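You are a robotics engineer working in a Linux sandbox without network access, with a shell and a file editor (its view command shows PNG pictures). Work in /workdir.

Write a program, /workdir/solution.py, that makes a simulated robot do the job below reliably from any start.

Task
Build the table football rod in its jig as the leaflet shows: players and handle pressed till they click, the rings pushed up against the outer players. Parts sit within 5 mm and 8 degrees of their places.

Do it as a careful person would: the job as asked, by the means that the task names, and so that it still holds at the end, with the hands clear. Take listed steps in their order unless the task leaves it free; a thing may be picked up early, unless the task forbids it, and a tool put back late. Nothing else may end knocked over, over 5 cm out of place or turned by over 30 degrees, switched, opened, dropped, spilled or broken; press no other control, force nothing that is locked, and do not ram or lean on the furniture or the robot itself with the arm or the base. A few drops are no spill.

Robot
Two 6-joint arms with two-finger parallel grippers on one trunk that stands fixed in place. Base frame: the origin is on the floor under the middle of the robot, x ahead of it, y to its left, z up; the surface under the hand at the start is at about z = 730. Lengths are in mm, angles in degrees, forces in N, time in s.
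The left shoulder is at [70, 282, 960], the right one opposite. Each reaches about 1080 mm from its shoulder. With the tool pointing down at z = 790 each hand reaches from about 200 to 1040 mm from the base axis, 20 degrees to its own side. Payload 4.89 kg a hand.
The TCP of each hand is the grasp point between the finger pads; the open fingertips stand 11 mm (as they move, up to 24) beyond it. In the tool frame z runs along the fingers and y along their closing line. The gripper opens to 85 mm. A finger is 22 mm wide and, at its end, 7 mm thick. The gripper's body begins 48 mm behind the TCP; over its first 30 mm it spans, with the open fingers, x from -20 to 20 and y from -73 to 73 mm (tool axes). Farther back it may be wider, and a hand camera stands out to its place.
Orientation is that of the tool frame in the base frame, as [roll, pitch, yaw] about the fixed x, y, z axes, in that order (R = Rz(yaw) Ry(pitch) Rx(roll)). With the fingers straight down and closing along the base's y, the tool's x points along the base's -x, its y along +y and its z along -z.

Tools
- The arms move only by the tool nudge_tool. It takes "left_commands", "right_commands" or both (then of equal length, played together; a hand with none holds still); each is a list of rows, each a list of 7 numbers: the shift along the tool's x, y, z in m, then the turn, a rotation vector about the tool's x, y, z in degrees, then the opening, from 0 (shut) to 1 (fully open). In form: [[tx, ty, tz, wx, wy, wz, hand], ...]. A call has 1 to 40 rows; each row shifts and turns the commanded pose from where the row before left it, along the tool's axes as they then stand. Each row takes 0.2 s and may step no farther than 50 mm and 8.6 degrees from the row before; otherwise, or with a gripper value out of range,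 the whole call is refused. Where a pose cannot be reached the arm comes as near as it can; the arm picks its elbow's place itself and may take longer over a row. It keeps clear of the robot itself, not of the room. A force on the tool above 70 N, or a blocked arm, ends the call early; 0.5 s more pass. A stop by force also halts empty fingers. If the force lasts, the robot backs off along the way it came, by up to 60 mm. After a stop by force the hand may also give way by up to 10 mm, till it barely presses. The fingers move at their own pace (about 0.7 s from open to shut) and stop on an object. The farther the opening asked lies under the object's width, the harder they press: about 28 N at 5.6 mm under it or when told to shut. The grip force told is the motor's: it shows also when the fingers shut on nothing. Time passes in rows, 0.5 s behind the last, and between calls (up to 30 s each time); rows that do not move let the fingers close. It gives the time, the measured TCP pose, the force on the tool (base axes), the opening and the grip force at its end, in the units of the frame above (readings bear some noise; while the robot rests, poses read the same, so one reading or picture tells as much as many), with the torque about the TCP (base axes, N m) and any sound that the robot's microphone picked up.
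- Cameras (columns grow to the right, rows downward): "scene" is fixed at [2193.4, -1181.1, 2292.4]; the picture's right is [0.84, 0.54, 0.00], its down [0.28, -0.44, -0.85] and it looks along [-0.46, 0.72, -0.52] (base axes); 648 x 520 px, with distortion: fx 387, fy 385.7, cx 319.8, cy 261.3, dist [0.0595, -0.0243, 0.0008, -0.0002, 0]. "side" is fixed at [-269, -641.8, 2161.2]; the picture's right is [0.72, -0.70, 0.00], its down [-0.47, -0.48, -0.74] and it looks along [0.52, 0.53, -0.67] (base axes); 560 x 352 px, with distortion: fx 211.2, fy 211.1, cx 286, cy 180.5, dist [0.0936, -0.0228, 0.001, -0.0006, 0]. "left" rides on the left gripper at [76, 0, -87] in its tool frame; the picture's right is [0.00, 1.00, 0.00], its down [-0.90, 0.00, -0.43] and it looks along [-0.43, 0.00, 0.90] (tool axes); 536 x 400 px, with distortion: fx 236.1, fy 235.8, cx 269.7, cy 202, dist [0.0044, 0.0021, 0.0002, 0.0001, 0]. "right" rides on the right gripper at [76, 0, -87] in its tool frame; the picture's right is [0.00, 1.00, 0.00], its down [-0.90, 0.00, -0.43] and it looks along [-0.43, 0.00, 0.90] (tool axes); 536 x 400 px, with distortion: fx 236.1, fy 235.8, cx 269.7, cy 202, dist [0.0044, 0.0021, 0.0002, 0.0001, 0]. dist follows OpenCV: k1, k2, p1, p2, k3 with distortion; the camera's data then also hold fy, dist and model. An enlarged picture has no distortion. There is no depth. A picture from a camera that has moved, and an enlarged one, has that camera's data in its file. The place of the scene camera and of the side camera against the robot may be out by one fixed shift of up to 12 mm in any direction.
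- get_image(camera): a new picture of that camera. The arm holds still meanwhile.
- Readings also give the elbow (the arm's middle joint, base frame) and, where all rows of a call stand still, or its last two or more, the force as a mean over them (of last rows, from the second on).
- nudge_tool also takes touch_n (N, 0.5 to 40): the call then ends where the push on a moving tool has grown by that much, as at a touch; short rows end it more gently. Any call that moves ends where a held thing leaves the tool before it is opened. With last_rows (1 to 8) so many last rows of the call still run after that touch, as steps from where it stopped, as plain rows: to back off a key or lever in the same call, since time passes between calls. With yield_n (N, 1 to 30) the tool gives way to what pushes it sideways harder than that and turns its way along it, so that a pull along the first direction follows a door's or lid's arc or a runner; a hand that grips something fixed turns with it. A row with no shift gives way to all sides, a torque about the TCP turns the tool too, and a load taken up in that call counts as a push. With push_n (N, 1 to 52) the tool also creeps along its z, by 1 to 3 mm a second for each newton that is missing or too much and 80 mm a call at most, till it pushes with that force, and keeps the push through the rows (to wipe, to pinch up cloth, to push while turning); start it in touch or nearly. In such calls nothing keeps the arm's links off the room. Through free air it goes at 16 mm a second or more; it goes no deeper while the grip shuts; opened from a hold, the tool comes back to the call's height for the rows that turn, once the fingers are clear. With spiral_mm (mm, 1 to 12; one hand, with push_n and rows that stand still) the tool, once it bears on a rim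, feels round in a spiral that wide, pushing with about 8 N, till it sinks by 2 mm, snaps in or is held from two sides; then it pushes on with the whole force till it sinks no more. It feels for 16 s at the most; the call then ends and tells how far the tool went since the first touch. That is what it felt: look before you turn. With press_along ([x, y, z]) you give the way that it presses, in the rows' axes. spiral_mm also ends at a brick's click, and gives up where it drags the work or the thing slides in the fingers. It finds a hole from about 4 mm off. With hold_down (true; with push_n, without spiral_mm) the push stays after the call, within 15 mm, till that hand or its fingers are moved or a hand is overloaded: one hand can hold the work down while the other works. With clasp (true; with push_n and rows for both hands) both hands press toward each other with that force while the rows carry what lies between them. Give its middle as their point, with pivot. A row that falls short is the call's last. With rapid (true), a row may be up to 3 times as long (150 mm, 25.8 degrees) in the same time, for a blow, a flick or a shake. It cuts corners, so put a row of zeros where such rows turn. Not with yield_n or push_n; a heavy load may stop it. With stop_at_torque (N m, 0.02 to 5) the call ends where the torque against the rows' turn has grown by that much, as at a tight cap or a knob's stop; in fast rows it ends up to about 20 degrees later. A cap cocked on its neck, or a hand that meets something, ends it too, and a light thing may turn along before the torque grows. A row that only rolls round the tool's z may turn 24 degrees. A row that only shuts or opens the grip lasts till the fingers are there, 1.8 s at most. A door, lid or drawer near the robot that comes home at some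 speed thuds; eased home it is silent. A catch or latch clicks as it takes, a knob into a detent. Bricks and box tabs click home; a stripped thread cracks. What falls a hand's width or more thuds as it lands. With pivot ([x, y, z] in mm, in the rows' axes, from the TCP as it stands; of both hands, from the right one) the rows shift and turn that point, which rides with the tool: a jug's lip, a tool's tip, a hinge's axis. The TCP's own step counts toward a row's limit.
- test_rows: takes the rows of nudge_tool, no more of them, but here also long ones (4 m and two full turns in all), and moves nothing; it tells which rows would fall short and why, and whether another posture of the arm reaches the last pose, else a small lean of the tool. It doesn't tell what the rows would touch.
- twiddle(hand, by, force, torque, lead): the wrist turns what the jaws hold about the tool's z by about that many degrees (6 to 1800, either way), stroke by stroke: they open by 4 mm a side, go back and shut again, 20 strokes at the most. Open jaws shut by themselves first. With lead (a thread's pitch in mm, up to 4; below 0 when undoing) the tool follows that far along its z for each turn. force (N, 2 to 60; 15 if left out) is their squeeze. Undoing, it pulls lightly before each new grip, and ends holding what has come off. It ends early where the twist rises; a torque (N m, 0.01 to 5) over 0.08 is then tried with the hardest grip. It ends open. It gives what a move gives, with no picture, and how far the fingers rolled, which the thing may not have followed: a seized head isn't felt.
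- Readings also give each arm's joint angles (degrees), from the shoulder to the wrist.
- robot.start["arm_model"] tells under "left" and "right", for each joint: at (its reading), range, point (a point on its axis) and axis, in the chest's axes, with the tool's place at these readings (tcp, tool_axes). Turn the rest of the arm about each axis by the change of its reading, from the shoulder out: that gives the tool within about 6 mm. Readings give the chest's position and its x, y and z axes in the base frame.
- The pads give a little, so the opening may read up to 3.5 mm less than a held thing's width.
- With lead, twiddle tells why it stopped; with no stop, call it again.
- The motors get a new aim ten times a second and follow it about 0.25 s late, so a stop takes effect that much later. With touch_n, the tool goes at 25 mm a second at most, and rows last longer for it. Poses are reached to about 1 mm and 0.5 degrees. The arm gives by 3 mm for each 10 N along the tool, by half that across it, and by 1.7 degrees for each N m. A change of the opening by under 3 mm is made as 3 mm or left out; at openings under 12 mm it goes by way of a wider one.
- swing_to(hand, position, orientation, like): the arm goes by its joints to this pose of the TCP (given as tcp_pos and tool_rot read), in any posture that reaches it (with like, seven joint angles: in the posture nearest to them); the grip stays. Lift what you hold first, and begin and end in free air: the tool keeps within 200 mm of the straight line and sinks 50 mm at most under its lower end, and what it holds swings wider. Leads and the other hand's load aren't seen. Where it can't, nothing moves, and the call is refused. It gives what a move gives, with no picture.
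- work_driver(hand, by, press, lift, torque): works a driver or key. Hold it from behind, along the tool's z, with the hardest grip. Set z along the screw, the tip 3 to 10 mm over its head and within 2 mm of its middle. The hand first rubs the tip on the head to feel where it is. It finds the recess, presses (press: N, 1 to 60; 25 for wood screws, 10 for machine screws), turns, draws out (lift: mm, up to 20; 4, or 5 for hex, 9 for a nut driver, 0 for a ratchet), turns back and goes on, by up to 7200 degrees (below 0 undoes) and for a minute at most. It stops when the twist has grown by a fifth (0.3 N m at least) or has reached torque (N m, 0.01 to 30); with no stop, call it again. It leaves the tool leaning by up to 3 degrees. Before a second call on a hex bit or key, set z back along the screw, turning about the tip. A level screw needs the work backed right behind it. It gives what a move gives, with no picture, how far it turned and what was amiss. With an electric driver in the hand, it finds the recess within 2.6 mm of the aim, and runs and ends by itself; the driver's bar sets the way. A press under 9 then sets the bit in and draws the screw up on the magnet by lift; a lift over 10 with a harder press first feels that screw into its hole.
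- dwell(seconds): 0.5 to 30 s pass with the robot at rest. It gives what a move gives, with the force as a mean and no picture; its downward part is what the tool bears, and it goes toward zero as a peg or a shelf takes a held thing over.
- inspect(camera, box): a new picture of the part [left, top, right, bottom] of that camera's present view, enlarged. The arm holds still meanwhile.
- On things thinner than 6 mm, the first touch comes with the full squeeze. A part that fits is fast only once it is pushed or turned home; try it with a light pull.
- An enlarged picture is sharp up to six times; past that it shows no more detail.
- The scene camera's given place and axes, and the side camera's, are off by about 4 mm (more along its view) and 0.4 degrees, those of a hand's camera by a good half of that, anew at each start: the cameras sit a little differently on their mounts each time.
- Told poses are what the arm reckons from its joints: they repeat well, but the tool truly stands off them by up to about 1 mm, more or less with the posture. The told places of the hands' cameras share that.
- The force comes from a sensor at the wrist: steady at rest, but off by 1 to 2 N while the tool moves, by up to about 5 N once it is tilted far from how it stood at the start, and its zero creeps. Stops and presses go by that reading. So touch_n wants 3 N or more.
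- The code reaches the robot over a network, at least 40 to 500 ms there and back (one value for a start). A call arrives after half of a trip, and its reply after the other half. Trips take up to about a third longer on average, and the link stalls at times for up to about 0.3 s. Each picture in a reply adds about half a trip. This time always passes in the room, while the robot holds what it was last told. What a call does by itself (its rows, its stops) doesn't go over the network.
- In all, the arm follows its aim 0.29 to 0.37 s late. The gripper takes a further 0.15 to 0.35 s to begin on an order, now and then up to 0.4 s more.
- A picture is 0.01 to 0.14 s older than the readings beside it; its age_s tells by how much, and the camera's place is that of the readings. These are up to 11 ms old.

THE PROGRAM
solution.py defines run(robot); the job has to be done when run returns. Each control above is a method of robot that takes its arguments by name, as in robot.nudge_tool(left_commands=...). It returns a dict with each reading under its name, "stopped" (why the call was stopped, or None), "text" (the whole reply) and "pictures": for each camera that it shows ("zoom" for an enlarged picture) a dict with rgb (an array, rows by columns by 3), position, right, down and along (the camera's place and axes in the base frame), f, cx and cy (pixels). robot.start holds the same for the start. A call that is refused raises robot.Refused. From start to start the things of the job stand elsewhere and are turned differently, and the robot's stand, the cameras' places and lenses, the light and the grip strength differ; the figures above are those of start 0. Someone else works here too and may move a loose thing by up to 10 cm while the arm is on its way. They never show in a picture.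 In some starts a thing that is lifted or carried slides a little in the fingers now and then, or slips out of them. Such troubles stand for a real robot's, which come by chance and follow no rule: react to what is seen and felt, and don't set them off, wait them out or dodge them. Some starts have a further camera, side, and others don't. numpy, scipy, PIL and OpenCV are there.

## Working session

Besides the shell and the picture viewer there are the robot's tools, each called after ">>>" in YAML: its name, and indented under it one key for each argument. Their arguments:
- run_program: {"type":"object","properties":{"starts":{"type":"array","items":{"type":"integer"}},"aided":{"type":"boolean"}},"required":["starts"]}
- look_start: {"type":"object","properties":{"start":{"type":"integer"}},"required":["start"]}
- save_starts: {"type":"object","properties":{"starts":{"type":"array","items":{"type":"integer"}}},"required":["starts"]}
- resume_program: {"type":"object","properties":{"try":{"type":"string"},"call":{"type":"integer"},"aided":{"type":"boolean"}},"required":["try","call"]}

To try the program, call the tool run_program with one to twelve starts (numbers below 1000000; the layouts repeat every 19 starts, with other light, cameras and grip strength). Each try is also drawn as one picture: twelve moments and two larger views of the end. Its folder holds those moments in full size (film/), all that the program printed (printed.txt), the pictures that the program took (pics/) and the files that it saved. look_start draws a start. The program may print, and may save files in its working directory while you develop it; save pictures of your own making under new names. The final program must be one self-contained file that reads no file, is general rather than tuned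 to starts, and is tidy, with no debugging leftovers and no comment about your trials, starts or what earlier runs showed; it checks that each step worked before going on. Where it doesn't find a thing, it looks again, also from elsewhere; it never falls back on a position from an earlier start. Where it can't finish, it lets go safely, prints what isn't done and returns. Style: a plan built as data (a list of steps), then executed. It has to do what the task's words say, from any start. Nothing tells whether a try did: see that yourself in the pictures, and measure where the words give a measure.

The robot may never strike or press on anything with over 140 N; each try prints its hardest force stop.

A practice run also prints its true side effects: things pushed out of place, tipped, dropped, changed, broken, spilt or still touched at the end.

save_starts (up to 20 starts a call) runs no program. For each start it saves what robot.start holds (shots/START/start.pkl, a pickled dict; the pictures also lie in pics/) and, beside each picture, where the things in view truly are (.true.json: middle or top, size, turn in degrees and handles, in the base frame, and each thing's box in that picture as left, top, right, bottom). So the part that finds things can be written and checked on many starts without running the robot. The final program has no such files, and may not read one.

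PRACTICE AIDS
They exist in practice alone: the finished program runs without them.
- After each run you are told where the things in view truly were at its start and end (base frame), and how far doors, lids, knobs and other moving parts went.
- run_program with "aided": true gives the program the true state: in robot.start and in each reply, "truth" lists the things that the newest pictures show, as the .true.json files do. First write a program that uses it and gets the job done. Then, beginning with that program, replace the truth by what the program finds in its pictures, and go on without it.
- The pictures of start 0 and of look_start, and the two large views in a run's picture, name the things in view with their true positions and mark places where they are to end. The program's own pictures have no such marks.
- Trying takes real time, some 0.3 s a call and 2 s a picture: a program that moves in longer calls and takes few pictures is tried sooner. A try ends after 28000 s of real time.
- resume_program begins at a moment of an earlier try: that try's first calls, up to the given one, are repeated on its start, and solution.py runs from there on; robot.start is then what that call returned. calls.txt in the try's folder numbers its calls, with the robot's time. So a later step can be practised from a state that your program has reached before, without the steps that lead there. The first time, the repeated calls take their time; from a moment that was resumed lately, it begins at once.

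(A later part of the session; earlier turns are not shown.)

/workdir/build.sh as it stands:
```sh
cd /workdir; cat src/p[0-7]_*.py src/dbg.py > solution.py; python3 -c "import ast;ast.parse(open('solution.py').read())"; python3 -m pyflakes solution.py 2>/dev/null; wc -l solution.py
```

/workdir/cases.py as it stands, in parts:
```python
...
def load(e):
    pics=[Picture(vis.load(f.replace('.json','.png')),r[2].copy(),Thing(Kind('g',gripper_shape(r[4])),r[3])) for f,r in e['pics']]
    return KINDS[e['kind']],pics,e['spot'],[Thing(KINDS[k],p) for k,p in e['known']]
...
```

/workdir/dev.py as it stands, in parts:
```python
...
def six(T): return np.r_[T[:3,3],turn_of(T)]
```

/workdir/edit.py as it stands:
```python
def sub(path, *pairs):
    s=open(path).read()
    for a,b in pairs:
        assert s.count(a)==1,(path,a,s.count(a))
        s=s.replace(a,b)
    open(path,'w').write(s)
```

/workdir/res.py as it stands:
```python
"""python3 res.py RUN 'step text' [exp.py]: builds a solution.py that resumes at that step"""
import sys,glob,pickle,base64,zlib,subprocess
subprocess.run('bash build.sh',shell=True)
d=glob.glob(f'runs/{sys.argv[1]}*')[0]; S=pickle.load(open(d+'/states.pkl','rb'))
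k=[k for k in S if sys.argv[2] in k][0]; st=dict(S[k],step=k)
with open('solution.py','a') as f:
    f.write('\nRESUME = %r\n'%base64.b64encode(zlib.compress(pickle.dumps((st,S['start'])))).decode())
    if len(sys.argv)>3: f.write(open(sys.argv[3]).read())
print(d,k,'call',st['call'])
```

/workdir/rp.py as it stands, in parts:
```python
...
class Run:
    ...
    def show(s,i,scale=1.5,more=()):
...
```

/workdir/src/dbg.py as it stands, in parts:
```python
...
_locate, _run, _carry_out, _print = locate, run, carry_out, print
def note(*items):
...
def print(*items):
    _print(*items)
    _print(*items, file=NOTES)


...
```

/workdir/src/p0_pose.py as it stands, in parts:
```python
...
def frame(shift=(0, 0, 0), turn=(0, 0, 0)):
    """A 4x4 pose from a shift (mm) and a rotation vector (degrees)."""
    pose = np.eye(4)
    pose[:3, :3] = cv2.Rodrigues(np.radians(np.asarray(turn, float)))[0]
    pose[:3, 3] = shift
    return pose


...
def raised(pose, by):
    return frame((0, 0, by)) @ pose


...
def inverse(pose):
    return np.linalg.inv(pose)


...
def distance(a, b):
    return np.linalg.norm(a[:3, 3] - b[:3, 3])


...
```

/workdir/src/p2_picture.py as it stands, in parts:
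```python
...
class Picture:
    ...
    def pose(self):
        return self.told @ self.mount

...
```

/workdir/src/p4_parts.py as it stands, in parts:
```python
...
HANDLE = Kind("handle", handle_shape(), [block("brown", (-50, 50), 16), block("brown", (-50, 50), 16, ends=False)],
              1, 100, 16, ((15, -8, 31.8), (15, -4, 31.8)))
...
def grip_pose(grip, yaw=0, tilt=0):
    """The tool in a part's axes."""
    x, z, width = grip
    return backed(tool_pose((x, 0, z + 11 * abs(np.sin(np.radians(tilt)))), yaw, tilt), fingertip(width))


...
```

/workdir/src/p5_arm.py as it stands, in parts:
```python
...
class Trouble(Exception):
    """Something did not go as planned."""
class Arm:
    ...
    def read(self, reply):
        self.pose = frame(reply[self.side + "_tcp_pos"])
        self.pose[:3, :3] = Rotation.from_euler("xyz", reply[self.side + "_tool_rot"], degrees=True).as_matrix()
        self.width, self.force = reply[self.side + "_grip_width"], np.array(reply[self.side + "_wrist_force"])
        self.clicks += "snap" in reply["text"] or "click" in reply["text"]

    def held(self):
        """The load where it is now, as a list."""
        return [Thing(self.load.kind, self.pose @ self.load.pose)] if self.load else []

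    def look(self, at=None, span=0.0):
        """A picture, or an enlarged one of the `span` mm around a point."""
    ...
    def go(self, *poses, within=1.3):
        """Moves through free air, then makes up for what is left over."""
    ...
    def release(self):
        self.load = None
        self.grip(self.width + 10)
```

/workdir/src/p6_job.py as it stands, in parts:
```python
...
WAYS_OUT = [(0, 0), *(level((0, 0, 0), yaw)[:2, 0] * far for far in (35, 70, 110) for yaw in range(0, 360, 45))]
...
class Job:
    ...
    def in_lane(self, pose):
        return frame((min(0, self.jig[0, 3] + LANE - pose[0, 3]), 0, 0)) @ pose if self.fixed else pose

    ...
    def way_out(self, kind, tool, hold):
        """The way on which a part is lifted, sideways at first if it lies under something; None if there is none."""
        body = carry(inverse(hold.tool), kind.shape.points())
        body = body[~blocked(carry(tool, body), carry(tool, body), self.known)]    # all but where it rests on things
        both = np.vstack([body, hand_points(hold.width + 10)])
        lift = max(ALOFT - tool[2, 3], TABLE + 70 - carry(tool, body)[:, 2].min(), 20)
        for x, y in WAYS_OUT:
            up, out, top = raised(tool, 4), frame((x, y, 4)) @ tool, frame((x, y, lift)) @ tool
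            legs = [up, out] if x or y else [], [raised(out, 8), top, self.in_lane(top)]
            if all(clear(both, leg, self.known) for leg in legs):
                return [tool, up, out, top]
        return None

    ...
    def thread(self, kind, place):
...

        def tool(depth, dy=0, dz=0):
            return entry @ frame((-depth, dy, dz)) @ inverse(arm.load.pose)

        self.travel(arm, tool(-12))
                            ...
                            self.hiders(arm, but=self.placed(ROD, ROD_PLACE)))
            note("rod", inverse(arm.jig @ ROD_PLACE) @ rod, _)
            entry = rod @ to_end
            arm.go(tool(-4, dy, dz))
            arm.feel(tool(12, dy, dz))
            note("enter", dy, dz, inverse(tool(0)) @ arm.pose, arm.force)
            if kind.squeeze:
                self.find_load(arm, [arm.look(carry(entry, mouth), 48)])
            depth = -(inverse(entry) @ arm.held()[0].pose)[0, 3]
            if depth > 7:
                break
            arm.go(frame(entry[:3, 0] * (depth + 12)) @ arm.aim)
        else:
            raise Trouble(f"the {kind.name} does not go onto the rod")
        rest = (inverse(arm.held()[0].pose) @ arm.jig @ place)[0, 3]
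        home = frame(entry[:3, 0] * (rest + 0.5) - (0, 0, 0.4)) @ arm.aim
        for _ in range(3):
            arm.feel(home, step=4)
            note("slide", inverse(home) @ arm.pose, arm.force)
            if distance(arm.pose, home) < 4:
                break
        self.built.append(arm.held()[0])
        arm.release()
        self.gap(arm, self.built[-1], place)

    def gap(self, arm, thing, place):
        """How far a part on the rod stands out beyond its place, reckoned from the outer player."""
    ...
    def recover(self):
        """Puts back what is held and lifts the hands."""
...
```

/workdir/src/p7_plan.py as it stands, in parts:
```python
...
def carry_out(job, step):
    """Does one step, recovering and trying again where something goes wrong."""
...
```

```bash
cd /workdir && cat runs/041_start112/notes.txt; ls runs/041_start112/pics; cat mont.py | head -20
```

```text
look handle (0.4 -0.6 0.2 | 0.0 0.0 -0.2) 0.93
look handle (-0.3 -0.1 0.2 | 0.0 0.0 -0.1) 0.98
grasp right (721.8 -270.3 766.6 | 127.1 127.3 0.2) 31.50 hold (15.0 0.0 15.7 | 0.0 180.0 0.0) 0.00
      TRUE rod handle [626.0, -437.0, 774.0] -8.00 89 [755.0, 793.0]
load handle (0.2 -0.2 -0.4 | 0.0 -0.7 0.0) 0.96 wide (-0.3 -0.2 0.9 | -0.0 -5.1 0.0) 0.93
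rod (-0.0 0.5 0.0 | 0.0 -0.0 -0.0) 1.00
FEEL True (626.6 -428.9 793.0 | -126.4 -127.1 -1.1) [-0.3 -1.8 2.3] stopped in row 11 (right hand): the force on the tool changed by as much as was asked; the commanded [0.06, -0.04, 0.09]
      TRUE rod handle [626.0, -415.0, 765.0] 107.00 101 [738.0, 791.0]
    ('football rod', [625.0, -74.0, 775.0], 90, [764.0, 786.0]) ('rod handle', [626.0, -415.0, 765.0], 101, [738.0, 791.0])
enter 0 0 (11.6 0.3 -2.3 | 0.0 0.3 -0.3) [-0.3 -1.8 2.3]
453_right.json
453_right.png
456_zoom.json
456_zoom.png
459_zoom.json
459_zoom.png
467_zoom.json
467_zoom.png
470_zoom.json
470_zoom.png
import sys
from PIL import Image
out,cols,rotf=sys.argv[1],int(sys.argv[2]),int(sys.argv[3]); fs=sys.argv[4:]
ims=[Image.open(f).convert('RGB') for f in fs]
w=max(i.width for i in ims);h=max(i.height for i in ims)
W=Image.new('RGB',(w*cols,h*((len(ims)+cols-1)//cols)))
for k,i in enumerate(ims): W.paste(i.rotate(180) if rotf else i,(k%cols*w,k//cols*h))
W.save(out)
```

```bash
cd /workdir && ls runs/039_start112/pics | grep png | tail -22 | head -12; python3 mont.py v/a.png 2 0 runs/041_start112/pics/467_zoom.png runs/041_start112/pics/470_zoom.png runs/041_start112/pics/459_zoom.png runs/041_start112/pics/456_zoom.png
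```

```text
416_zoom.png
424_zoom.png
427_zoom.png
431_right.png
434_zoom.png
438_zoom.png
446_zoom.png
452_right.png
455_zoom.png
458_zoom.png
466_zoom.png
474_right.png
```

View /workdir/v/a.png

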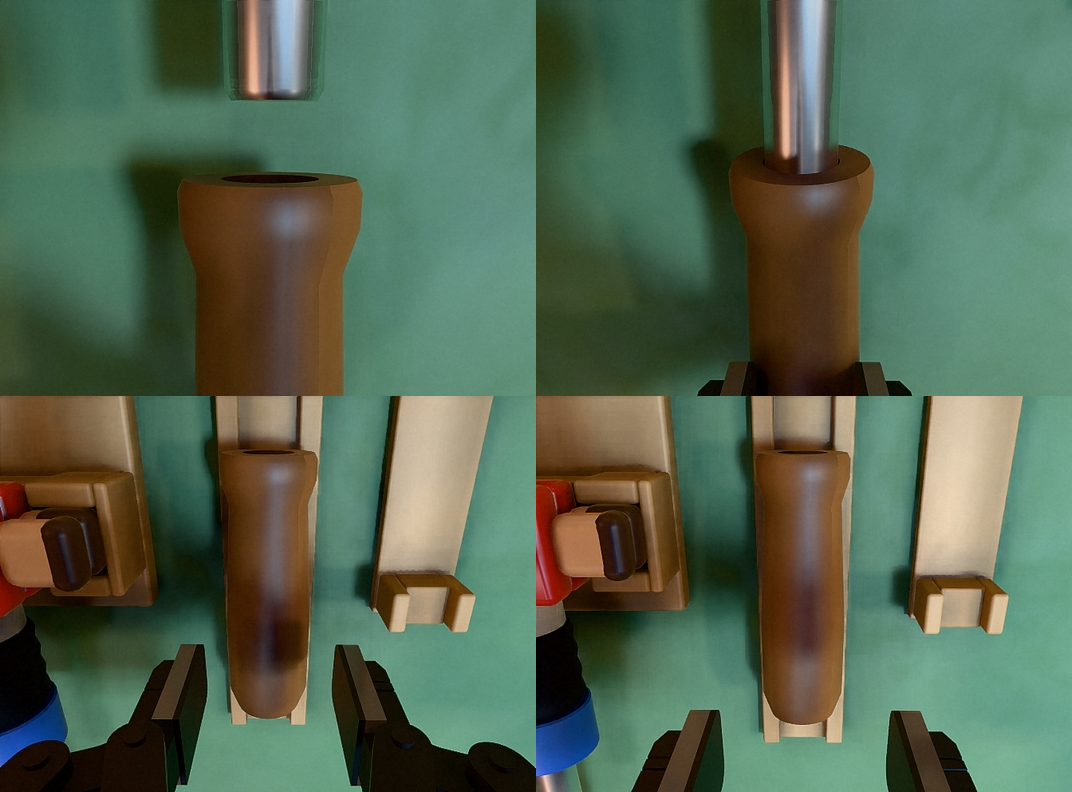

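```bash
cd /workdir && cat > exp3.py <<'E'
def experiment(job, spy):
    global Job, PLAN
    _feel = Arm.feel
    def feel(self, *poses, **k):
        out = _feel(self, *poses, **k)
        if self.load:
            note("FEEL", out, self.pose, self.force, spy.last["text"].split("\n")[-1][:100], spy.last["right_moment"])
            self.look(self.held()[0].pose[:3, 3] + (0, 40, 0), 60)
            note("   ", *[(t["name"], t["centre"], t["tilt"], t["foot_top_z"]) for t in spy.truth if "rod" in t["name"]])
        return out
    Arm.feel = feel
    Job = lambda robot: job
    PLAN = PLAN[[s.text for s in PLAN].index("put the handle on"):]
    _run(spy)
E
python3 res.py 039_start112 'put the handle on' exp3.py
```

```text
1713 solution.py
runs/039_start112 put the handle on call 406
```

>>> resume_program:
  try: "039_start112"
  call: 406
  aided: true

```text
start 112: the program ran to its end; ended at 902 s after 51 calls; force stops 0; side effects: none; picture: runs/042_start112/film.png
truly, at the start (base frame, mm): player back shell middle [543.0, 272.0, 739.0], turned -101.0 degrees; player back shell middle [542.0, -304.0, 739.0], turned 79.0 degrees; player back shell middle [622.0, -455.0, 739.0], turned -13.0 degrees; football rod middle [781.0, -80.0, 758.0], turned 0.0 degrees; spacer middle [722.0, 74.0, 749.0], turned 0.0 degrees; buffer middle [722.0, -74.0, 751.0], turned 91.0 degrees; spacer middle [722.0, 149.0, 749.0], turned 0.0 degrees; buffer middle [722.0, -139.0, 751.0], turned -90.0 degrees; bearing middle [722.0, 5.0, 753.0], turned 180.0 degrees; player front shell middle [714.0, 279.0, 737.0], turned -17.0 degrees; player front shell middle [476.0, 152.0, 737.0], turned 164.0 degrees; player front shell middle [514.0, -465.0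, 737.0], turned 49.0 degrees; rod handle middle [722.0, -255.0, 750.0], turned -2.0 degrees
truly, at the end (base frame, mm): player back shell middle [607.0, 149.0, 770.0], turned -90.0 degrees; player back shell middle [607.0, -39.0, 770.0], turned -90.0 degrees; player back shell middle [607.0, -230.0, 770.0], turned -90.0 degrees; football rod middle [626.0, -73.0, 775.0], turned -180.0 degrees; spacer middle [626.0, -253.0, 774.0], turned 0.0 degrees; buffer middle [626.0, 192.0, 774.0], turned -1.0 degrees; spacer middle [626.0, 172.0, 774.0], turned 0.0 degrees; buffer middle [626.0, -273.0, 774.0], turned 0.0 degrees; bearing middle [626.0, -297.0, 774.0], turned 0.0 degrees; player front shell middle [607.0, 149.0, 782.0], turned -90.0 degrees; player front shell middle [607.0, -39.0, 782.0], turned -90.0 degrees; player front shell middle [607.0, -230.0, 782.0], turned -90.0 degrees; rod handle middle [626.0, -373.0, 774.0], turned 1.0 degrees
The rod is built.
```

```bash
cd /workdir && cat runs/042_start112/notes.txt
```

```text
AT call 406 cpu 1.08 MB 102
STEP put the handle on
look handle (0.4 -0.5 -0.1 | 0.0 0.0 -0.2) 0.99
look handle (-0.1 -0.2 0.5 | 0.0 0.0 0.0) 0.99
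grasp right (722.2 -270.3 766.6 | -127.1 -127.3 -0.1) 31.50 hold (15.0 0.0 15.7 | 0.0 180.0 0.0) 0.00
      TRUE rod handle [626.0, -437.0, 773.0] -12.00 90 [757.0, 790.0]
load handle (-0.2 0.2 -0.4 | -0.0 -0.4 -0.0) 0.94 wide (-0.0 0.3 -1.7 | -0.0 -0.5 0.0) 0.96
rod (-0.1 -0.0 -0.0 | 0.0 -0.0 -0.0) 0.91
FEEL False (625.7 -429.0 790.5 | -127.0 -127.2 -0.4) [-0.2 -0.4 -0.1] chest axes: [[1.0, 0.0, 0.0], [0.0, 1.0, 0.0], [0.0, 0.0, 1.0]] [0.1, -0.09, 0.01]
      TRUE rod handle [626.0, -414.0, 774.0] 6.00 90 [757.0, 790.0]
    ('football rod', [626.0, -75.0, 775.0], 90, [762.0, 787.0]) ('rod handle', [626.0, -414.0, 774.0], 90, [757.0, 790.0])
enter 0 0 (11.7 0.3 0.1 | 0.0 -0.1 -0.1) [-0.2 -0.4 -0.1]
FEEL False (625.5 -391.1 790.4 | -127.0 -127.2 -0.4) [-0.5 -1.6 0.0] chest axes: [[1.0, 0.0, 0.0], [0.0, 1.0, 0.0], [0.0, 0.0, 1.0]] [0.01, -0.15, 0.0]
      TRUE rod handle [626.0, -376.0, 774.0] 4.00 90 [758.0, 790.0]
    ('football rod', [626.0, -75.0, 775.0], 90, [762.0, 787.0]) ('rod handle', [626.0, -376.0, 774.0], 90, [758.0, 790.0])
slide (-0.1 -0.0 -0.3 | 0.0 -0.0 -0.0) [-0.5 -1.6 0.0]
gap handle (0.5 0.1 -0.7 | -0.0 -0.1 0.1) 1.05 0.00
AT call 427 cpu 3.87 MB 129
STEP press the handle home
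gap handle (0.5 0.1 -1.1 | -0.0 -0.1 0.1) 1.06 0.00
pushed (6.6 0.3 0.1 | 0.0 -0.1 -0.1)
      CALL 437 868.60 None heard: snap
pressed (7.9 0.7 -0.4 | 0.0 -0.2 0.0)
      TRUE buffer [626.0, 196.0, 774.0] 0.00 90 [757.0, 791.0]
      TRUE spacer [626.0, 176.0, 774.0] 0.00 90 [758.0, 790.0]
      TRUE rod handle [626.0, -373.0, 774.0] 1.00 90 [758.0, 791.0]
gap handle (-2.2 0.6 -1.5 | -0.0 -0.1 0.1) 1.02 0.00
AT call 444 cpu 4.54 MB 129
STEP push the right rings up
gap bearing (0.5 0.4 -0.6 | -0.1 0.2 0.1) 1.02 0.85
AT call 446 cpu 4.82 MB 129
STEP push the left rings up
gap buffer (2.7 0.6 -0.9 | -0.0 0.2 0.1) 0.88 0.73
pushed (6.9 0.1 0.3 | -0.2 0.1 0.2)
pressed (6.9 0.1 0.3 | -0.2 0.1 0.2)
gap buffer (-0.4 0.6 -1.0 | -0.0 0.2 0.2) 0.99 0.78
The rod is built.
```

```bash
cd /workdir && ls runs/042_start112/pics | grep png | head; cat > t29.py <<'E'
from rp import *
import sys
ims=[]
for name in ('039_start112','041_start112','042_start112','039_start116','039_start113','038_start103'):
    r=Run(name)
    idx=[i for i,e in enumerate(r.log) if e['kind']=='handle' and 'find_load' in (e['by'],) or (e['kind']=='handle' and e['by']=='<listcomp>')]
    print(name,idx,[ (r.log[i]['by'],np.round(six(inverse(r.log[i]['guess'])@r.log[i]['out'][0]),1),round(r.log[i]['out'][1],2)) for i in idx[:2]])
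    if idx: ims.append(r.show(idx[0],1.0,more=(idx[1],)))
im=np.vstack([np.hstack(ims[:3]),np.hstack(ims[3:6])])
cv2.imwrite('v/a.png',im[...,::-1])
E
export OMP_NUM_THREADS=1; python3 t29.py
```

```text
454_right.png
457_zoom.png
460_zoom.png
467_zoom.png
470_zoom.png
472_zoom.png
475_right.png
477_right.png
493_right.png
495_right.png
039_start112 [196, 197] [('find_load', array([-0.1, -0.1, -0.5,  0. , -0.6, -0. ]), 0.9), ('find_load', array([-0.5, -0. ,  0. ,  0. , -5.5, -0. ]), 0.83)]
041_start112 [4, 5] [('find_load', array([ 0.2, -0.2, -0.4, -0. , -0.7,  0. ]), 0.96), ('find_load', array([-0.3, -0.2,  0.9, -0. , -5.1,  0. ]), 0.93)]
042_start112 [4, 5] [('find_load', array([-0.2,  0.2, -0.4, -0. , -0.4, -0. ]), 0.94), ('find_load', array([-0. ,  0.3, -1.7, -0. , -0.5,  0. ]), 0.96)]
039_start116 [200, 201, 203, 204, 206, 207] [('find_load', array([-0.1, -0.1, -0.3, -0. , -0.4, -0. ]), 0.82), ('find_load', array([ 0.1,  0.1, -0.9, -0. , -1.5,  0. ]), 0.92)]
039_start113 [162, 163, 165, 166, 168, 169] [('find_load', array([ 0. ,  0.2, -0.2,  0. , -0.2, -0.2]), 0.81), ('find_load', array([ 0.2,  0.4, -0.5, -0. , -1.4,  0. ]), 0.93)]
038_start103 [144, 145, 147, 148, 150, 151] [('find_load', array([-0. ,  0.1, -0.3, -0. ,  0.1, -0.1]), 0.97), ('find_load', array([ 0.1,  0.1, -1.5,  0. ,  0.3, -0. ]), 0.97)]
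```

View /workdir/v/a.png

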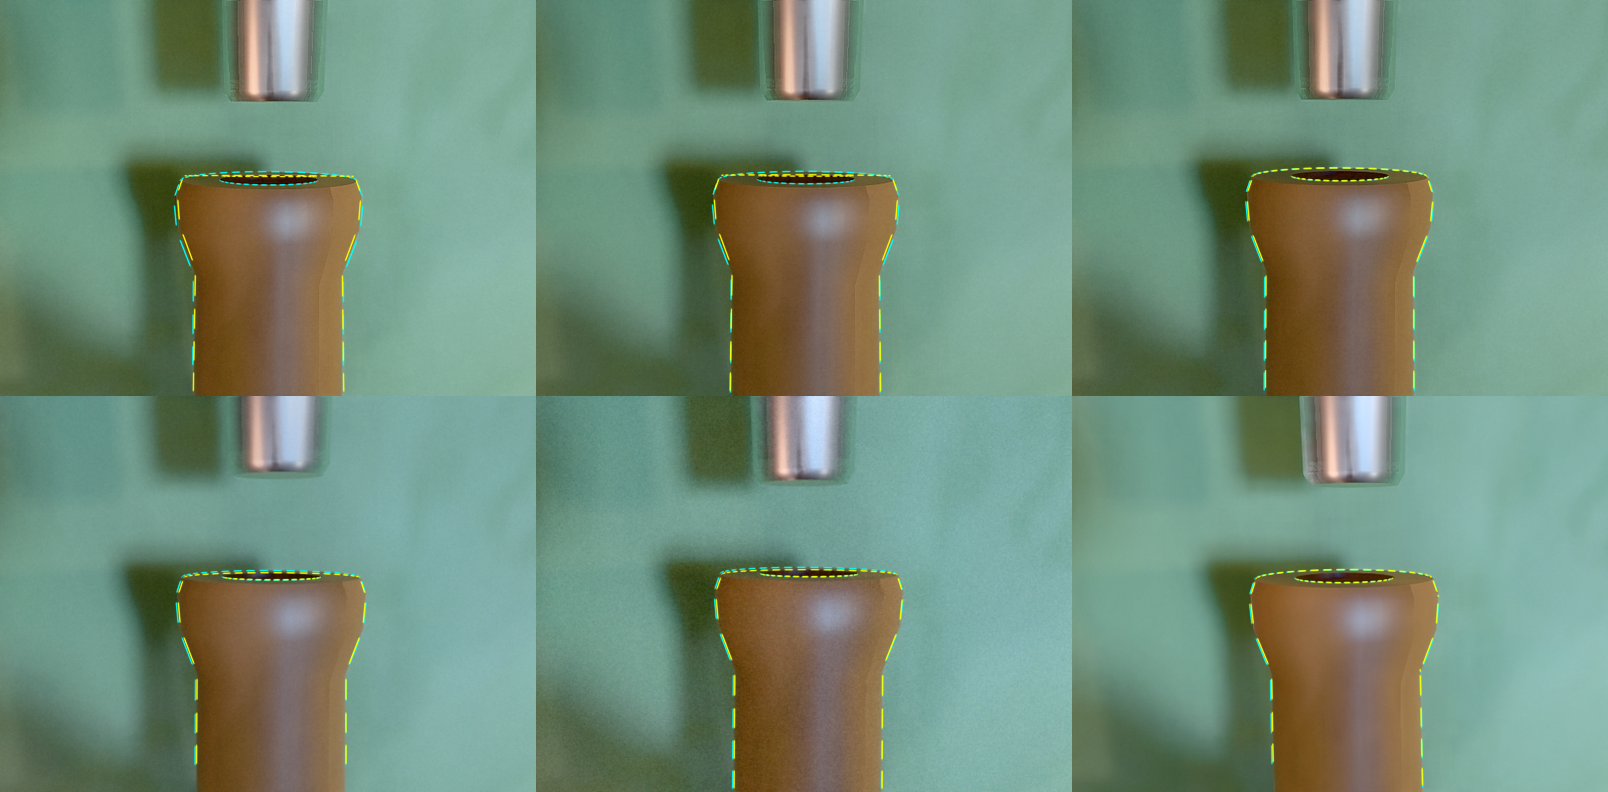

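```bash
cd /workdir && tail -3 runs/041_start112/calls.txt; cat > exp3.py <<'E'
def experiment(job, spy):
    global Job, PLAN
    arm = job.arms["right"]
    arm.read(spy._r.start)
    arm.aim, arm.opening, job.out = arm.pose, 41.3, [arm]
    note("pose", arm.pose, arm.width)
    job.loose = []
    job.last_seen[HANDLE] = arm.pose @ inverse(grip_pose(HANDLE.grips[0]))
    job.recover()
    Job = lambda robot: job
    PLAN = PLAN[[s.text for s in PLAN].index("put the handle on"):]
    _run(spy)
E
python3 res.py 039_start112 'put the handle on' exp3.py
```

```text
421 849.7 s nudge_tool
422 849.8 s inspect
423 851.0 s nudge_tool
1713 solution.py
runs/039_start112 put the handle on call 406
```

>>> resume_program:
  try: "041_start112"
  call: 423
  aided: true

```text
start 112: the program ran to its end; ended at 920 s after 40 calls; force stops 0; side effects: none; picture: runs/043_start112/film.png
truly, at the start (base frame, mm): player back shell middle [543.0, 272.0, 739.0], turned -101.0 degrees; player back shell middle [542.0, -304.0, 739.0], turned 79.0 degrees; player back shell middle [622.0, -455.0, 739.0], turned -13.0 degrees; football rod middle [781.0, -80.0, 758.0], turned 0.0 degrees; spacer middle [722.0, 74.0, 749.0], turned 0.0 degrees; buffer middle [722.0, -74.0, 751.0], turned 91.0 degrees; spacer middle [722.0, 149.0, 749.0], turned 0.0 degrees; buffer middle [722.0, -139.0, 751.0], turned -90.0 degrees; bearing middle [722.0, 5.0, 753.0], turned 180.0 degrees; player front shell middle [714.0, 279.0, 737.0], turned -17.0 degrees; player front shell middle [476.0, 152.0, 737.0], turned 164.0 degrees; player front shell middle [514.0, -465.0, 737.0], turned 49.0 degrees; rod handle middle [722.0, -255.0, 750.0], turned -2.0 degrees
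truly, at the end (base frame, mm): player back shell middle [607.0, 149.0, 770.0], turned -90.0 degrees; player back shell middle [607.0, -39.0, 770.0], turned -90.0 degrees; player back shell middle [607.0, -230.0, 770.0], turned -90.0 degrees; football rod middle [626.0, -73.0, 775.0], turned 180.0 degrees; spacer middle [626.0, -253.0, 774.0], turned 0.0 degrees; buffer middle [626.0, 192.0, 774.0], turned 0.0 degrees; spacer middle [626.0, 172.0, 774.0], turned 0.0 degrees; buffer middle [626.0, -273.0, 774.0], turned 0.0 degrees; bearing middle [626.0, -297.0, 774.0], turned 0.0 degrees; player front shell middle [607.0, 149.0, 782.0], turned -90.0 degrees; player front shell middle [607.0, -39.0, 782.0], turned -90.0 degrees; player front shell middle [607.0, -230.0, 782.0], turned -90.0 degrees; rod handle middle [626.0, -373.0, 774.0], turned 13.0 degrees
The rod is built.
```

```bash
cd /workdir && cat runs/043_start112/notes.txt
```

```text
pose (626.2 -390.7 790.4 | -126.7 -126.9 -1.1) 31.50
AT call 408 cpu 1.22 MB 101
STEP put the handle on
   looks handle (623.1 -372.6 782.4 | -3.8 5.5 -87.1) 0.52
examine handle (626.2 -375.4 749.8 | 0.0 0.0 -89.9) -> (626.5 -375.1 774.3 | -43.8 45.4 -81.3) 0.88
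      TRUTH ([626.0, -376.0, 774.0], 102.0, 91, [757.0, 791.0])
AT call 415 cpu 7.68 MB 186
STEP press the handle home
gap handle (0.0 0.3 -0.5 | 0.0 -0.0 -0.1) 0.98 0.00
pushed (5.9 0.1 -0.4 | -0.1 0.3 0.3)
      CALL 425 886.40 None heard: snap
pressed (7.2 0.2 -0.8 | -0.1 0.1 0.3)
gap handle (-2.5 0.7 -0.9 | 0.0 -0.0 0.1) 1.00 0.00
AT call 432 cpu 8.30 MB 186
STEP push the right rings up
gap bearing (0.4 0.5 -0.6 | -0.1 0.2 0.1) 0.98 0.88
AT call 434 cpu 8.66 MB 186
STEP push the left rings up
gap buffer (2.8 0.7 -0.9 | -0.0 0.2 0.1) 0.90 0.70
pushed (7.2 -0.9 -0.2 | 0.1 -0.4 -0.1)
pressed (7.2 -0.9 -0.2 | 0.1 -0.4 -0.1)
      TRUE buffer [626.0, 192.0, 774.0] 0.00 90 [756.0, 792.0]
      TRUE spacer [626.0, 172.0, 774.0] 0.00 90 [758.0, 790.0]
gap buffer (-0.3 0.1 -1.1 | -0.0 0.2 0.2) 0.95 0.74
The rod is built.
```

```bash
cd /workdir && cat > exp3.py <<'E'
def experiment(job, spy):
    global Job, PLAN
    _feel = Arm.feel
    def feel(self, *poses, **k):
        out = _feel(self, *poses, **k)
        if self.load and not hasattr(spy, "_done_") or False:
            pass
        if self.load and not DONE:
            DONE.append(1)
            self.go(frame((0, -2.5, 0)) @ self.aim)
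            self.release()
            self.look(self.pose[:3, 3] + (0, 40, -15), 80)
            note("   ", *[(t["name"], t["centre"], t["tilt"], t["foot_top_z"]) for t in spy.truth if "rod" in t["name"]])
            raise Trouble("slipped on purpose")
        return out
    Arm.feel = feel
    Job = lambda robot: job
    PLAN = PLAN[[s.text for s in PLAN].index("put the handle on"):]
    _run(spy)
DONE = []
E
python3 res.py 039_start112 'put the handle on' exp3.py
```

```text
1713 solution.py
runs/039_start112 put the handle on call 406
```

>>> resume_program:
  try: "039_start112"
  call: 406
  aided: true

```text
start 112: the program ran to its end; ended at 1012 s after 57 calls; force stops 0; side effects: none; picture: runs/044_start112/film.png
truly, at the start (base frame, mm): player back shell middle [543.0, 272.0, 739.0], turned -101.0 degrees; player back shell middle [542.0, -304.0, 739.0], turned 79.0 degrees; player back shell middle [622.0, -455.0, 739.0], turned -13.0 degrees; football rod middle [781.0, -80.0, 758.0], turned 0.0 degrees; spacer middle [722.0, 74.0, 749.0], turned 0.0 degrees; buffer middle [722.0, -74.0, 751.0], turned 91.0 degrees; spacer middle [722.0, 149.0, 749.0], turned 0.0 degrees; buffer middle [722.0, -139.0, 751.0], turned -90.0 degrees; bearing middle [722.0, 5.0, 753.0], turned 180.0 degrees; player front shell middle [714.0, 279.0, 737.0], turned -17.0 degrees; player front shell middle [476.0, 152.0, 737.0], turned 164.0 degrees; player front shell middle [514.0, -465.0, 737.0], turned 49.0 degrees; rod handle middle [722.0, -255.0, 750.0], turned -2.0 degrees
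truly, at the end (base frame, mm): player back shell middle [607.0, 149.0, 770.0], turned -90.0 degrees; player back shell middle [607.0, -40.0, 770.0], turned -90.0 degrees; player back shell middle [607.0, -230.0, 770.0], turned -90.0 degrees; football rod middle [626.0, -75.0, 775.0], turned -180.0 degrees; spacer middle [626.0, -253.0, 774.0], turned 0.0 degrees; buffer middle [626.0, 193.0, 774.0], turned 0.0 degrees; spacer middle [626.0, 173.0, 774.0], turned 0.0 degrees; buffer middle [626.0, -273.0, 774.0], turned 0.0 degrees; bearing middle [626.0, -298.0, 774.0], turned 0.0 degrees; player front shell middle [607.0, 149.0, 782.0], turned -90.0 degrees; player front shell middle [607.0, -40.0, 782.0], turned -90.0 degrees; player front shell middle [607.0, -230.0, 782.0], turned -90.0 degrees; rod handle middle [626.0, -415.0, 769.0], turned 46.0 degrees
Trouble in 'put the handle on': slipped on purpose
Trouble in 'put the handle on': the handle lies where no hand can take it
Trouble in 'put the handle on': the handle lies where no hand can take it
Trouble in 'put the handle on': the handle lies where no hand can take it
Trouble in 'put the handle on': the handle lies where no hand can take it
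Not done: put the handle on; press the handle home; push the right rings up; push the left rings up
```

```bash
cd /workdir && cat runs/044_start112/notes.txt
```

```text
AT call 406 cpu 1.12 MB 102
STEP put the handle on
look handle (0.4 -0.5 -0.1 | 0.0 0.0 -0.2) 0.99
look handle (-0.3 -0.2 0.5 | 0.0 0.0 0.0) 0.98
grasp right (721.8 -269.9 766.7 | 127.1 127.3 0.2) 31.80 hold (15.0 0.0 15.7 | 0.0 180.0 0.0) 0.00
      TRUE rod handle [626.0, -437.0, 774.0] -16.00 90 [757.0, 790.0]
load handle (-0.1 0.1 -0.4 | 0.0 -0.3 0.1) 0.97 wide (0.0 0.1 -1.4 | -0.0 -0.3 0.1) 0.97
rod (-0.3 0.5 0.0 | 0.0 -0.0 -0.0) 1.00
      TRUE rod handle [626.0, -415.0, 769.0] 46.00 97 [746.0, 792.0]
    ('football rod', [626.0, -75.0, 775.0], 90, [762.0, 787.0]) ('rod handle', [626.0, -415.0, 769.0], 97, [746.0, 792.0])
Trouble in 'put the handle on': slipped on purpose
STEP put the handle on
   looks handle (627.8 -412.8 774.9 | -2.8 2.7 -89.8) 0.58
examine handle (625.9 -415.3 749.8 | 0.0 0.0 -89.8) -> (626.8 -414.6 769.0 | -15.3 26.9 -85.7) 0.83
      TRUTH ([626.0, -415.0, 769.0], 46.0, 97, [746.0, 792.0])
Trouble in 'put the handle on': the handle lies where no hand can take it
STEP put the handle on
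   looks handle (628.0 -410.8 771.6 | -2.9 5.2 -88.7) 0.58
examine handle (626.8 -414.6 749.8 | 0.0 0.0 -85.6) -> (626.6 -414.6 769.5 | 2.7 8.3 -89.5) 0.81
      TRUTH ([626.0, -415.0, 769.0], 46.0, 97, [746.0, 792.0])
Trouble in 'put the handle on': the handle lies where no hand can take it
STEP put the handle on
   looks handle (629.9 -416.2 772.3 | -2.2 14.6 -86.0) 0.63
examine handle (626.6 -414.6 749.8 | 0.0 0.0 -89.4) -> (626.7 -414.5 769.1 | -10.3 21.5 -87.3) 0.81
      TRUTH ([626.0, -415.0, 769.0], 46.0, 97, [746.0, 792.0])
Trouble in 'put the handle on': the handle lies where no hand can take it
STEP put the handle on
   looks handle (628.3 -414.5 771.7 | 5.4 1.1 -88.6) 0.56
examine handle (626.7 -414.5 749.8 | 0.0 0.0 -87.1) -> (626.6 -414.6 769.4 | 3.8 7.5 -89.5) 0.78
      TRUTH ([626.0, -415.0, 769.0], 46.0, 97, [746.0, 792.0])
Trouble in 'put the handle on': the handle lies where no hand can take it
Not done: put the handle on; press the handle home; push the right rings up; push the left rings up
```

```bash
cd /workdir && cp -r src bak/src_$(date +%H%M) && python3 - <<'E'
from edit import sub
sub('src/p6_job.py',
('''        for x, y in WAYS_OUT:
            up, out, top = raised(tool, 4), frame((x, y, 4)) @ tool, frame((x, y, lift)) @ tool
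''','''        for rise, (x, y) in product((4, 0), WAYS_OUT):
            up, out, top = raised(tool, rise), frame((x, y, rise)) @ tool, frame((x, y, lift)) @ tool
'''),
('''            legs = [up, out] if x or y else [], [raised(out, 8), top, self.in_lane(top)]
''','''            legs = [up, out] if x or y else [], [raised(out, 2 * rise), top, self.in_lane(top)]
'''),
('''        def tool(depth, dy=0, dz=0):
            return entry @ frame((-depth, dy, dz)) @ inverse(arm.load.pose)
''','''        def tool(inward, dy=0, dz=0):
            return entry @ frame((-inward, dy, dz)) @ inverse(arm.load.pose)

        def depth():
            return -(inverse(entry) @ arm.held()[0].pose)[0, 3]
'''),
('''            depth = -(inverse(entry) @ arm.held()[0].pose)[0, 3]
            if depth > 7:
                break
            arm.go(frame(entry[:3, 0] * (depth + 12)) @ arm.aim)
        else:
            raise Trouble(f"the {kind.name} does not go onto the rod")
        rest = (inverse(arm.held()[0].pose) @ arm.jig @ place)[0, 3]
        home = frame(entry[:3, 0] * (rest + 0.5) - (0, 0, 0.4)) @ arm.aim
        for _ in range(3):
            arm.feel(home, step=4)
            note("slide", inverse(home) @ arm.pose, arm.force)
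            if distance(arm.pose, home) < 4:
                break
        self.built.append(arm.held()[0])
        arm.release()
        self.gap(arm, self.built[-1], place)
''','''            if depth() > 7:
                self.slide(arm, entry[:3, 0], place)
            if depth() > 20:
                break
            arm.go(frame(entry[:3, 0] * (depth() + 12)) @ arm.aim)
        else:
            raise Trouble(f"the {kind.name} does not go onto the rod")
        self.built.append(arm.held()[0])
        arm.release()
        self.gap(arm, self.built[-1], place)

    @staticmethod
    def slide(arm, outward, place):
        """Slides the load along the rod to its place, or as far as it goes lightly."""
        rest = (inverse(arm.held()[0].pose) @ arm.jig @ place)[0, 3]
        home = frame(outward * (rest + 0.5) - (0, 0, 0.4)) @ arm.aim
        for _ in range(3):
            arm.feel(home, step=4)
            note("slide", inverse(home) @ arm.pose, arm.force)
            if distance(arm.pose, home) < 4:
                break
'''))
E
python3 res.py 039_start112 'put the handle on' exp3.py
```

```text
1721 solution.py
runs/039_start112 put the handle on call 406
```

>>> resume_program:
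  try: "039_start112"
  call: 406
  aided: true

```text
start 112: the program ran to its end; ended at 941 s after 74 calls; force stops 0; side effects: none; picture: runs/045_start112/film.png
truly, at the start (base frame, mm): player back shell middle [543.0, 272.0, 739.0], turned -101.0 degrees; player back shell middle [542.0, -304.0, 739.0], turned 79.0 degrees; player back shell middle [622.0, -455.0, 739.0], turned -13.0 degrees; football rod middle [781.0, -80.0, 758.0], turned 0.0 degrees; spacer middle [722.0, 74.0, 749.0], turned 0.0 degrees; buffer middle [722.0, -74.0, 751.0], turned 91.0 degrees; spacer middle [722.0, 149.0, 749.0], turned 0.0 degrees; buffer middle [722.0, -139.0, 751.0], turned -90.0 degrees; bearing middle [722.0, 5.0, 753.0], turned 180.0 degrees; player front shell middle [714.0, 279.0, 737.0], turned -17.0 degrees; player front shell middle [476.0, 152.0, 737.0], turned 164.0 degrees; player front shell middle [514.0, -465.0, 737.0], turned 49.0 degrees; rod handle middle [722.0, -255.0, 750.0], turned -2.0 degrees
truly, at the end (base frame, mm): player back shell middle [607.0, 149.0, 770.0], turned -90.0 degrees; player back shell middle [607.0, -39.0, 770.0], turned -90.0 degrees; player back shell middle [606.0, -230.0, 770.0], turned -90.0 degrees; football rod middle [626.0, -73.0, 775.0], turned 180.0 degrees; spacer middle [626.0, -253.0, 774.0], turned 0.0 degrees; buffer middle [626.0, 192.0, 774.0], turned 57.0 degrees; spacer middle [626.0, 172.0, 774.0], turned 4.0 degrees; buffer middle [626.0, -273.0, 774.0], turned 0.0 degrees; bearing middle [626.0, -297.0, 774.0], turned 0.0 degrees; player front shell middle [607.0, 149.0, 782.0], turned -90.0 degrees; player front shell middle [607.0, -39.0, 782.0], turned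 -90.0 degrees; player front shell middle [606.0, -230.0, 782.0], turned -90.0 degrees; rod handle middle [626.0, -373.0, 774.0], turned 0.0 degrees
Trouble in 'put the handle on': slipped on purpose
The rod is built.
```

```bash
cd /workdir && cat runs/045_start112/notes.txt
```

```text
AT call 406 cpu 0.82 MB 102
STEP put the handle on
look handle (0.4 -0.5 -0.1 | 0.0 0.0 -0.2) 1.00
look handle (-0.2 -0.2 0.5 | 0.0 0.0 0.0) 0.99
grasp right (722.1 -270.3 766.6 | -127.1 -127.3 -0.1) 31.50 hold (15.0 0.0 15.7 | 0.0 180.0 0.0) 0.00
      TRUE rod handle [625.0, -437.0, 774.0] -10.00 90 [757.0, 790.0]
load handle (-0.2 -0.2 -0.4 | 0.0 -0.4 0.1) 0.96 wide (-0.1 -0.2 -1.6 | 0.0 -0.4 0.1) 0.96
rod (-0.2 0.4 0.0 | 0.0 -0.0 -0.0) 1.00
      TRUE rod handle [626.0, -415.0, 769.0] 43.00 97 [745.0, 793.0]
    ('football rod', [626.0, -75.0, 775.0], 90, [762.0, 787.0]) ('rod handle', [626.0, -415.0, 769.0], 97, [745.0, 793.0])
Trouble in 'put the handle on': slipped on purpose
STEP put the handle on
   looks handle (631.4 -416.4 761.8 | -13.0 6.3 -91.5) 0.56
examine handle (625.5 -415.5 749.8 | 0.0 0.0 -89.8) -> (626.8 -414.5 768.5 | -17.9 30.1 -84.5) 0.86
      TRUTH ([626.0, -415.0, 769.0], 43.0, 97, [745.0, 793.0])
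look handle (0.6 -0.4 -0.2 | 0.0 -1.0 -1.5) 1.07
look handle (-0.1 -0.0 0.3 | -0.0 -0.3 -0.3) 1.06
grasp right (624.8 -431.9 782.6 | -126.6 -126.2 -11.9) 31.80 hold (15.0 0.0 15.7 | 0.0 180.0 0.0) 0.00
load handle (-0.2 0.1 -0.1 | -0.0 0.6 -0.1) 0.98 wide (-0.5 0.2 0.8 | -0.0 -3.5 -0.1) 0.78
rod (1.7 -0.2 -0.0 | 0.0 -0.0 -0.0) 0.90
enter 0 0 (12.4 0.3 -0.3 | -0.1 -0.2 0.2) [-0.5 -0.2 -0.4]
slide (-0.2 -0.1 0.3 | -0.1 -0.1 0.2) [-0.5 -1.9 -0.2]
      TRUE rod handle [625.0, -377.0, 774.0] 7.00 90 [757.0, 791.0]
gap handle (1.0 -0.1 -1.0 | 0.1 -0.2 0.2) 1.04 0.00
AT call 452 cpu 12.31 MB 187
STEP press the handle home
gap handle (1.0 -0.1 -1.4 | 0.1 -0.2 0.3) 0.99 0.00
pushed (7.1 0.3 -0.4 | 0.0 -0.2 -0.4)
      CALL 460 907.90 None heard: snap
pressed (8.3 0.2 -0.7 | -0.1 -0.2 -0.3)
      TRUE buffer [626.0, 196.0, 774.0] 0.00 90 [757.0, 791.0]
      TRUE spacer [626.0, 176.0, 774.0] 0.00 90 [758.0, 790.0]
      TRUE rod handle [626.0, -373.0, 774.0] 0.00 90 [758.0, 791.0]
gap handle (-2.2 -0.1 -1.6 | 0.1 -0.2 0.0) 1.03 0.00
AT call 466 cpu 12.74 MB 187
STEP push the right rings up
gap bearing (0.5 0.2 -0.7 | -0.1 0.2 0.1) 1.06 0.87
AT call 468 cpu 12.96 MB 187
STEP push the left rings up
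gap buffer (3.2 0.2 -0.9 | -0.0 0.2 0.1) 0.81 0.75
pushed (7.5 -0.3 -0.8 | -0.2 -0.2 0.2)
pressed (7.5 -0.3 -0.8 | -0.2 -0.2 0.2)
gap buffer (-0.5 0.3 -1.1 | -0.0 0.2 0.2) 0.95 0.76
The rod is built.
```

```bash
cd /workdir && cat > exp3.py <<'E'
def experiment(job, spy):
    for s in PLAN:
        if "middle front" in s.text or "middle player" in s.text:
            carry_out(job, s)
E
python3 res.py 039_start116 'lay the middle front shell' exp3.py
```

```text
1721 solution.py
runs/039_start116 lay the middle front shell call 166
```

>>> resume_program:
  try: "039_start116"
  call: 166
  aided: true

```text
start 116: the program ran to its end; ended at 409 s after 35 calls; force stops 0; side effects: none; picture: runs/046_start116/film.png
truly, at the start (base frame, mm): player back shell middle [625.0, 392.0, 739.0], turned -97.0 degrees; player back shell middle [368.0, -32.0, 739.0], turned -180.0 degrees; player back shell middle [522.0, -351.0, 739.0], turned 146.0 degrees; football rod middle [681.0, -30.0, 758.0], turned 0.0 degrees; spacer middle [622.0, 124.0, 749.0], turned 0.0 degrees; buffer middle [622.0, -24.0, 751.0], turned 91.0 degrees; spacer middle [622.0, 199.0, 749.0], turned 0.0 degrees; buffer middle [622.0, -89.0, 751.0], turned -90.0 degrees; bearing middle [622.0, 55.0, 753.0], turned 180.0 degrees; player front shell middle [383.0, 187.0, 737.0], turned 148.0 degrees; player front shell middle [425.0, 291.0, 737.0], turned 88.0 degrees; player front shell middle [576.0, -498.0, 737.0], turned 107.0 degrees; rod handle middle [622.0, -205.0, 750.0], turned -2.0 degrees; leaflet middle [879.0, 87.0, 863.0], turned -88.0 degrees
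truly, at the end (base frame, mm): player back shell middle [507.0, 200.0, 770.0], turned -90.0 degrees; player back shell middle [507.0, 9.0, 770.0], turned -90.0 degrees; player back shell middle [506.0, -180.0, 770.0], turned -90.0 degrees; football rod middle [526.0, -25.0, 775.0], turned 180.0 degrees; spacer middle [622.0, 124.0, 749.0], turned 0.0 degrees; buffer middle [622.0, -24.0, 751.0], turned 91.0 degrees; spacer middle [622.0, 199.0, 749.0], turned 0.0 degrees; buffer middle [622.0, -89.0, 751.0], turned -90.0 degrees; bearing middle [622.0, 55.0, 753.0], turned 180.0 degrees; player front shell middle [507.0, 9.0, 782.0], turned -90.0 degrees; player front shell middle [507.0, 200.0, 782.0], turned -90.0 degrees; player front shell middle [576.0, -498.0, 737.0], turned 107.0 degrees; rod handle middle [622.0, -205.0, 750.0], turned -2.0 degrees; leaflet middle [879.0, 87.0, 863.0], turned -88.0 degrees; wash nozzle middle [420.0, -840.0, 746.0], turned -90.0 degrees; wash nozzle middle [480.0, -840.0, 746.0], turned -90.0 degrees
```

```bash
cd /workdir && cat runs/046_start116/notes.txt
```

```text
AT call 166 cpu 1.14 MB 100
STEP lay the middle front shell
look front shell (0.3 0.6 0.0 | 0.0 0.0 0.1) 1.04
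look front shell (0.1 -0.0 0.0 | 0.0 0.0 0.0) 0.95
grasp left (354.0 139.5 756.6 | 157.1 87.6 0.1) 19.90 hold (57.0 0.0 26.5 | 0.0 180.0 0.0) 4.00
      TRUE player front shell [507.0, -32.0, 806.0] -90.00 0 [798.0, 813.0]
load front shell (0.9 0.9 0.1 | -0.0 -0.1 0.1) 0.93 wide (0.9 0.9 0.2 | 0.0 -0.2 0.1) 0.92
target (0.8 0.5 0.3 | -0.0 -0.0 0.0) 0.80
seat (-0.2 -0.1 -1.3 | 0.1 0.1 -0.2) [0.2 0.2 0.5]
      TRUE player front shell [507.0, 9.0, 783.0] -90.00 1 [775.0, 791.0]
confirm front shell (0.0 -0.7 1.9 | -0.0 -0.1 0.1) 0.99
AT call 186 cpu 3.42 MB 126
STEP press the middle player shut
press from 1.39
      CALL 195 403.20 None heard: snap
press True 0.09
```

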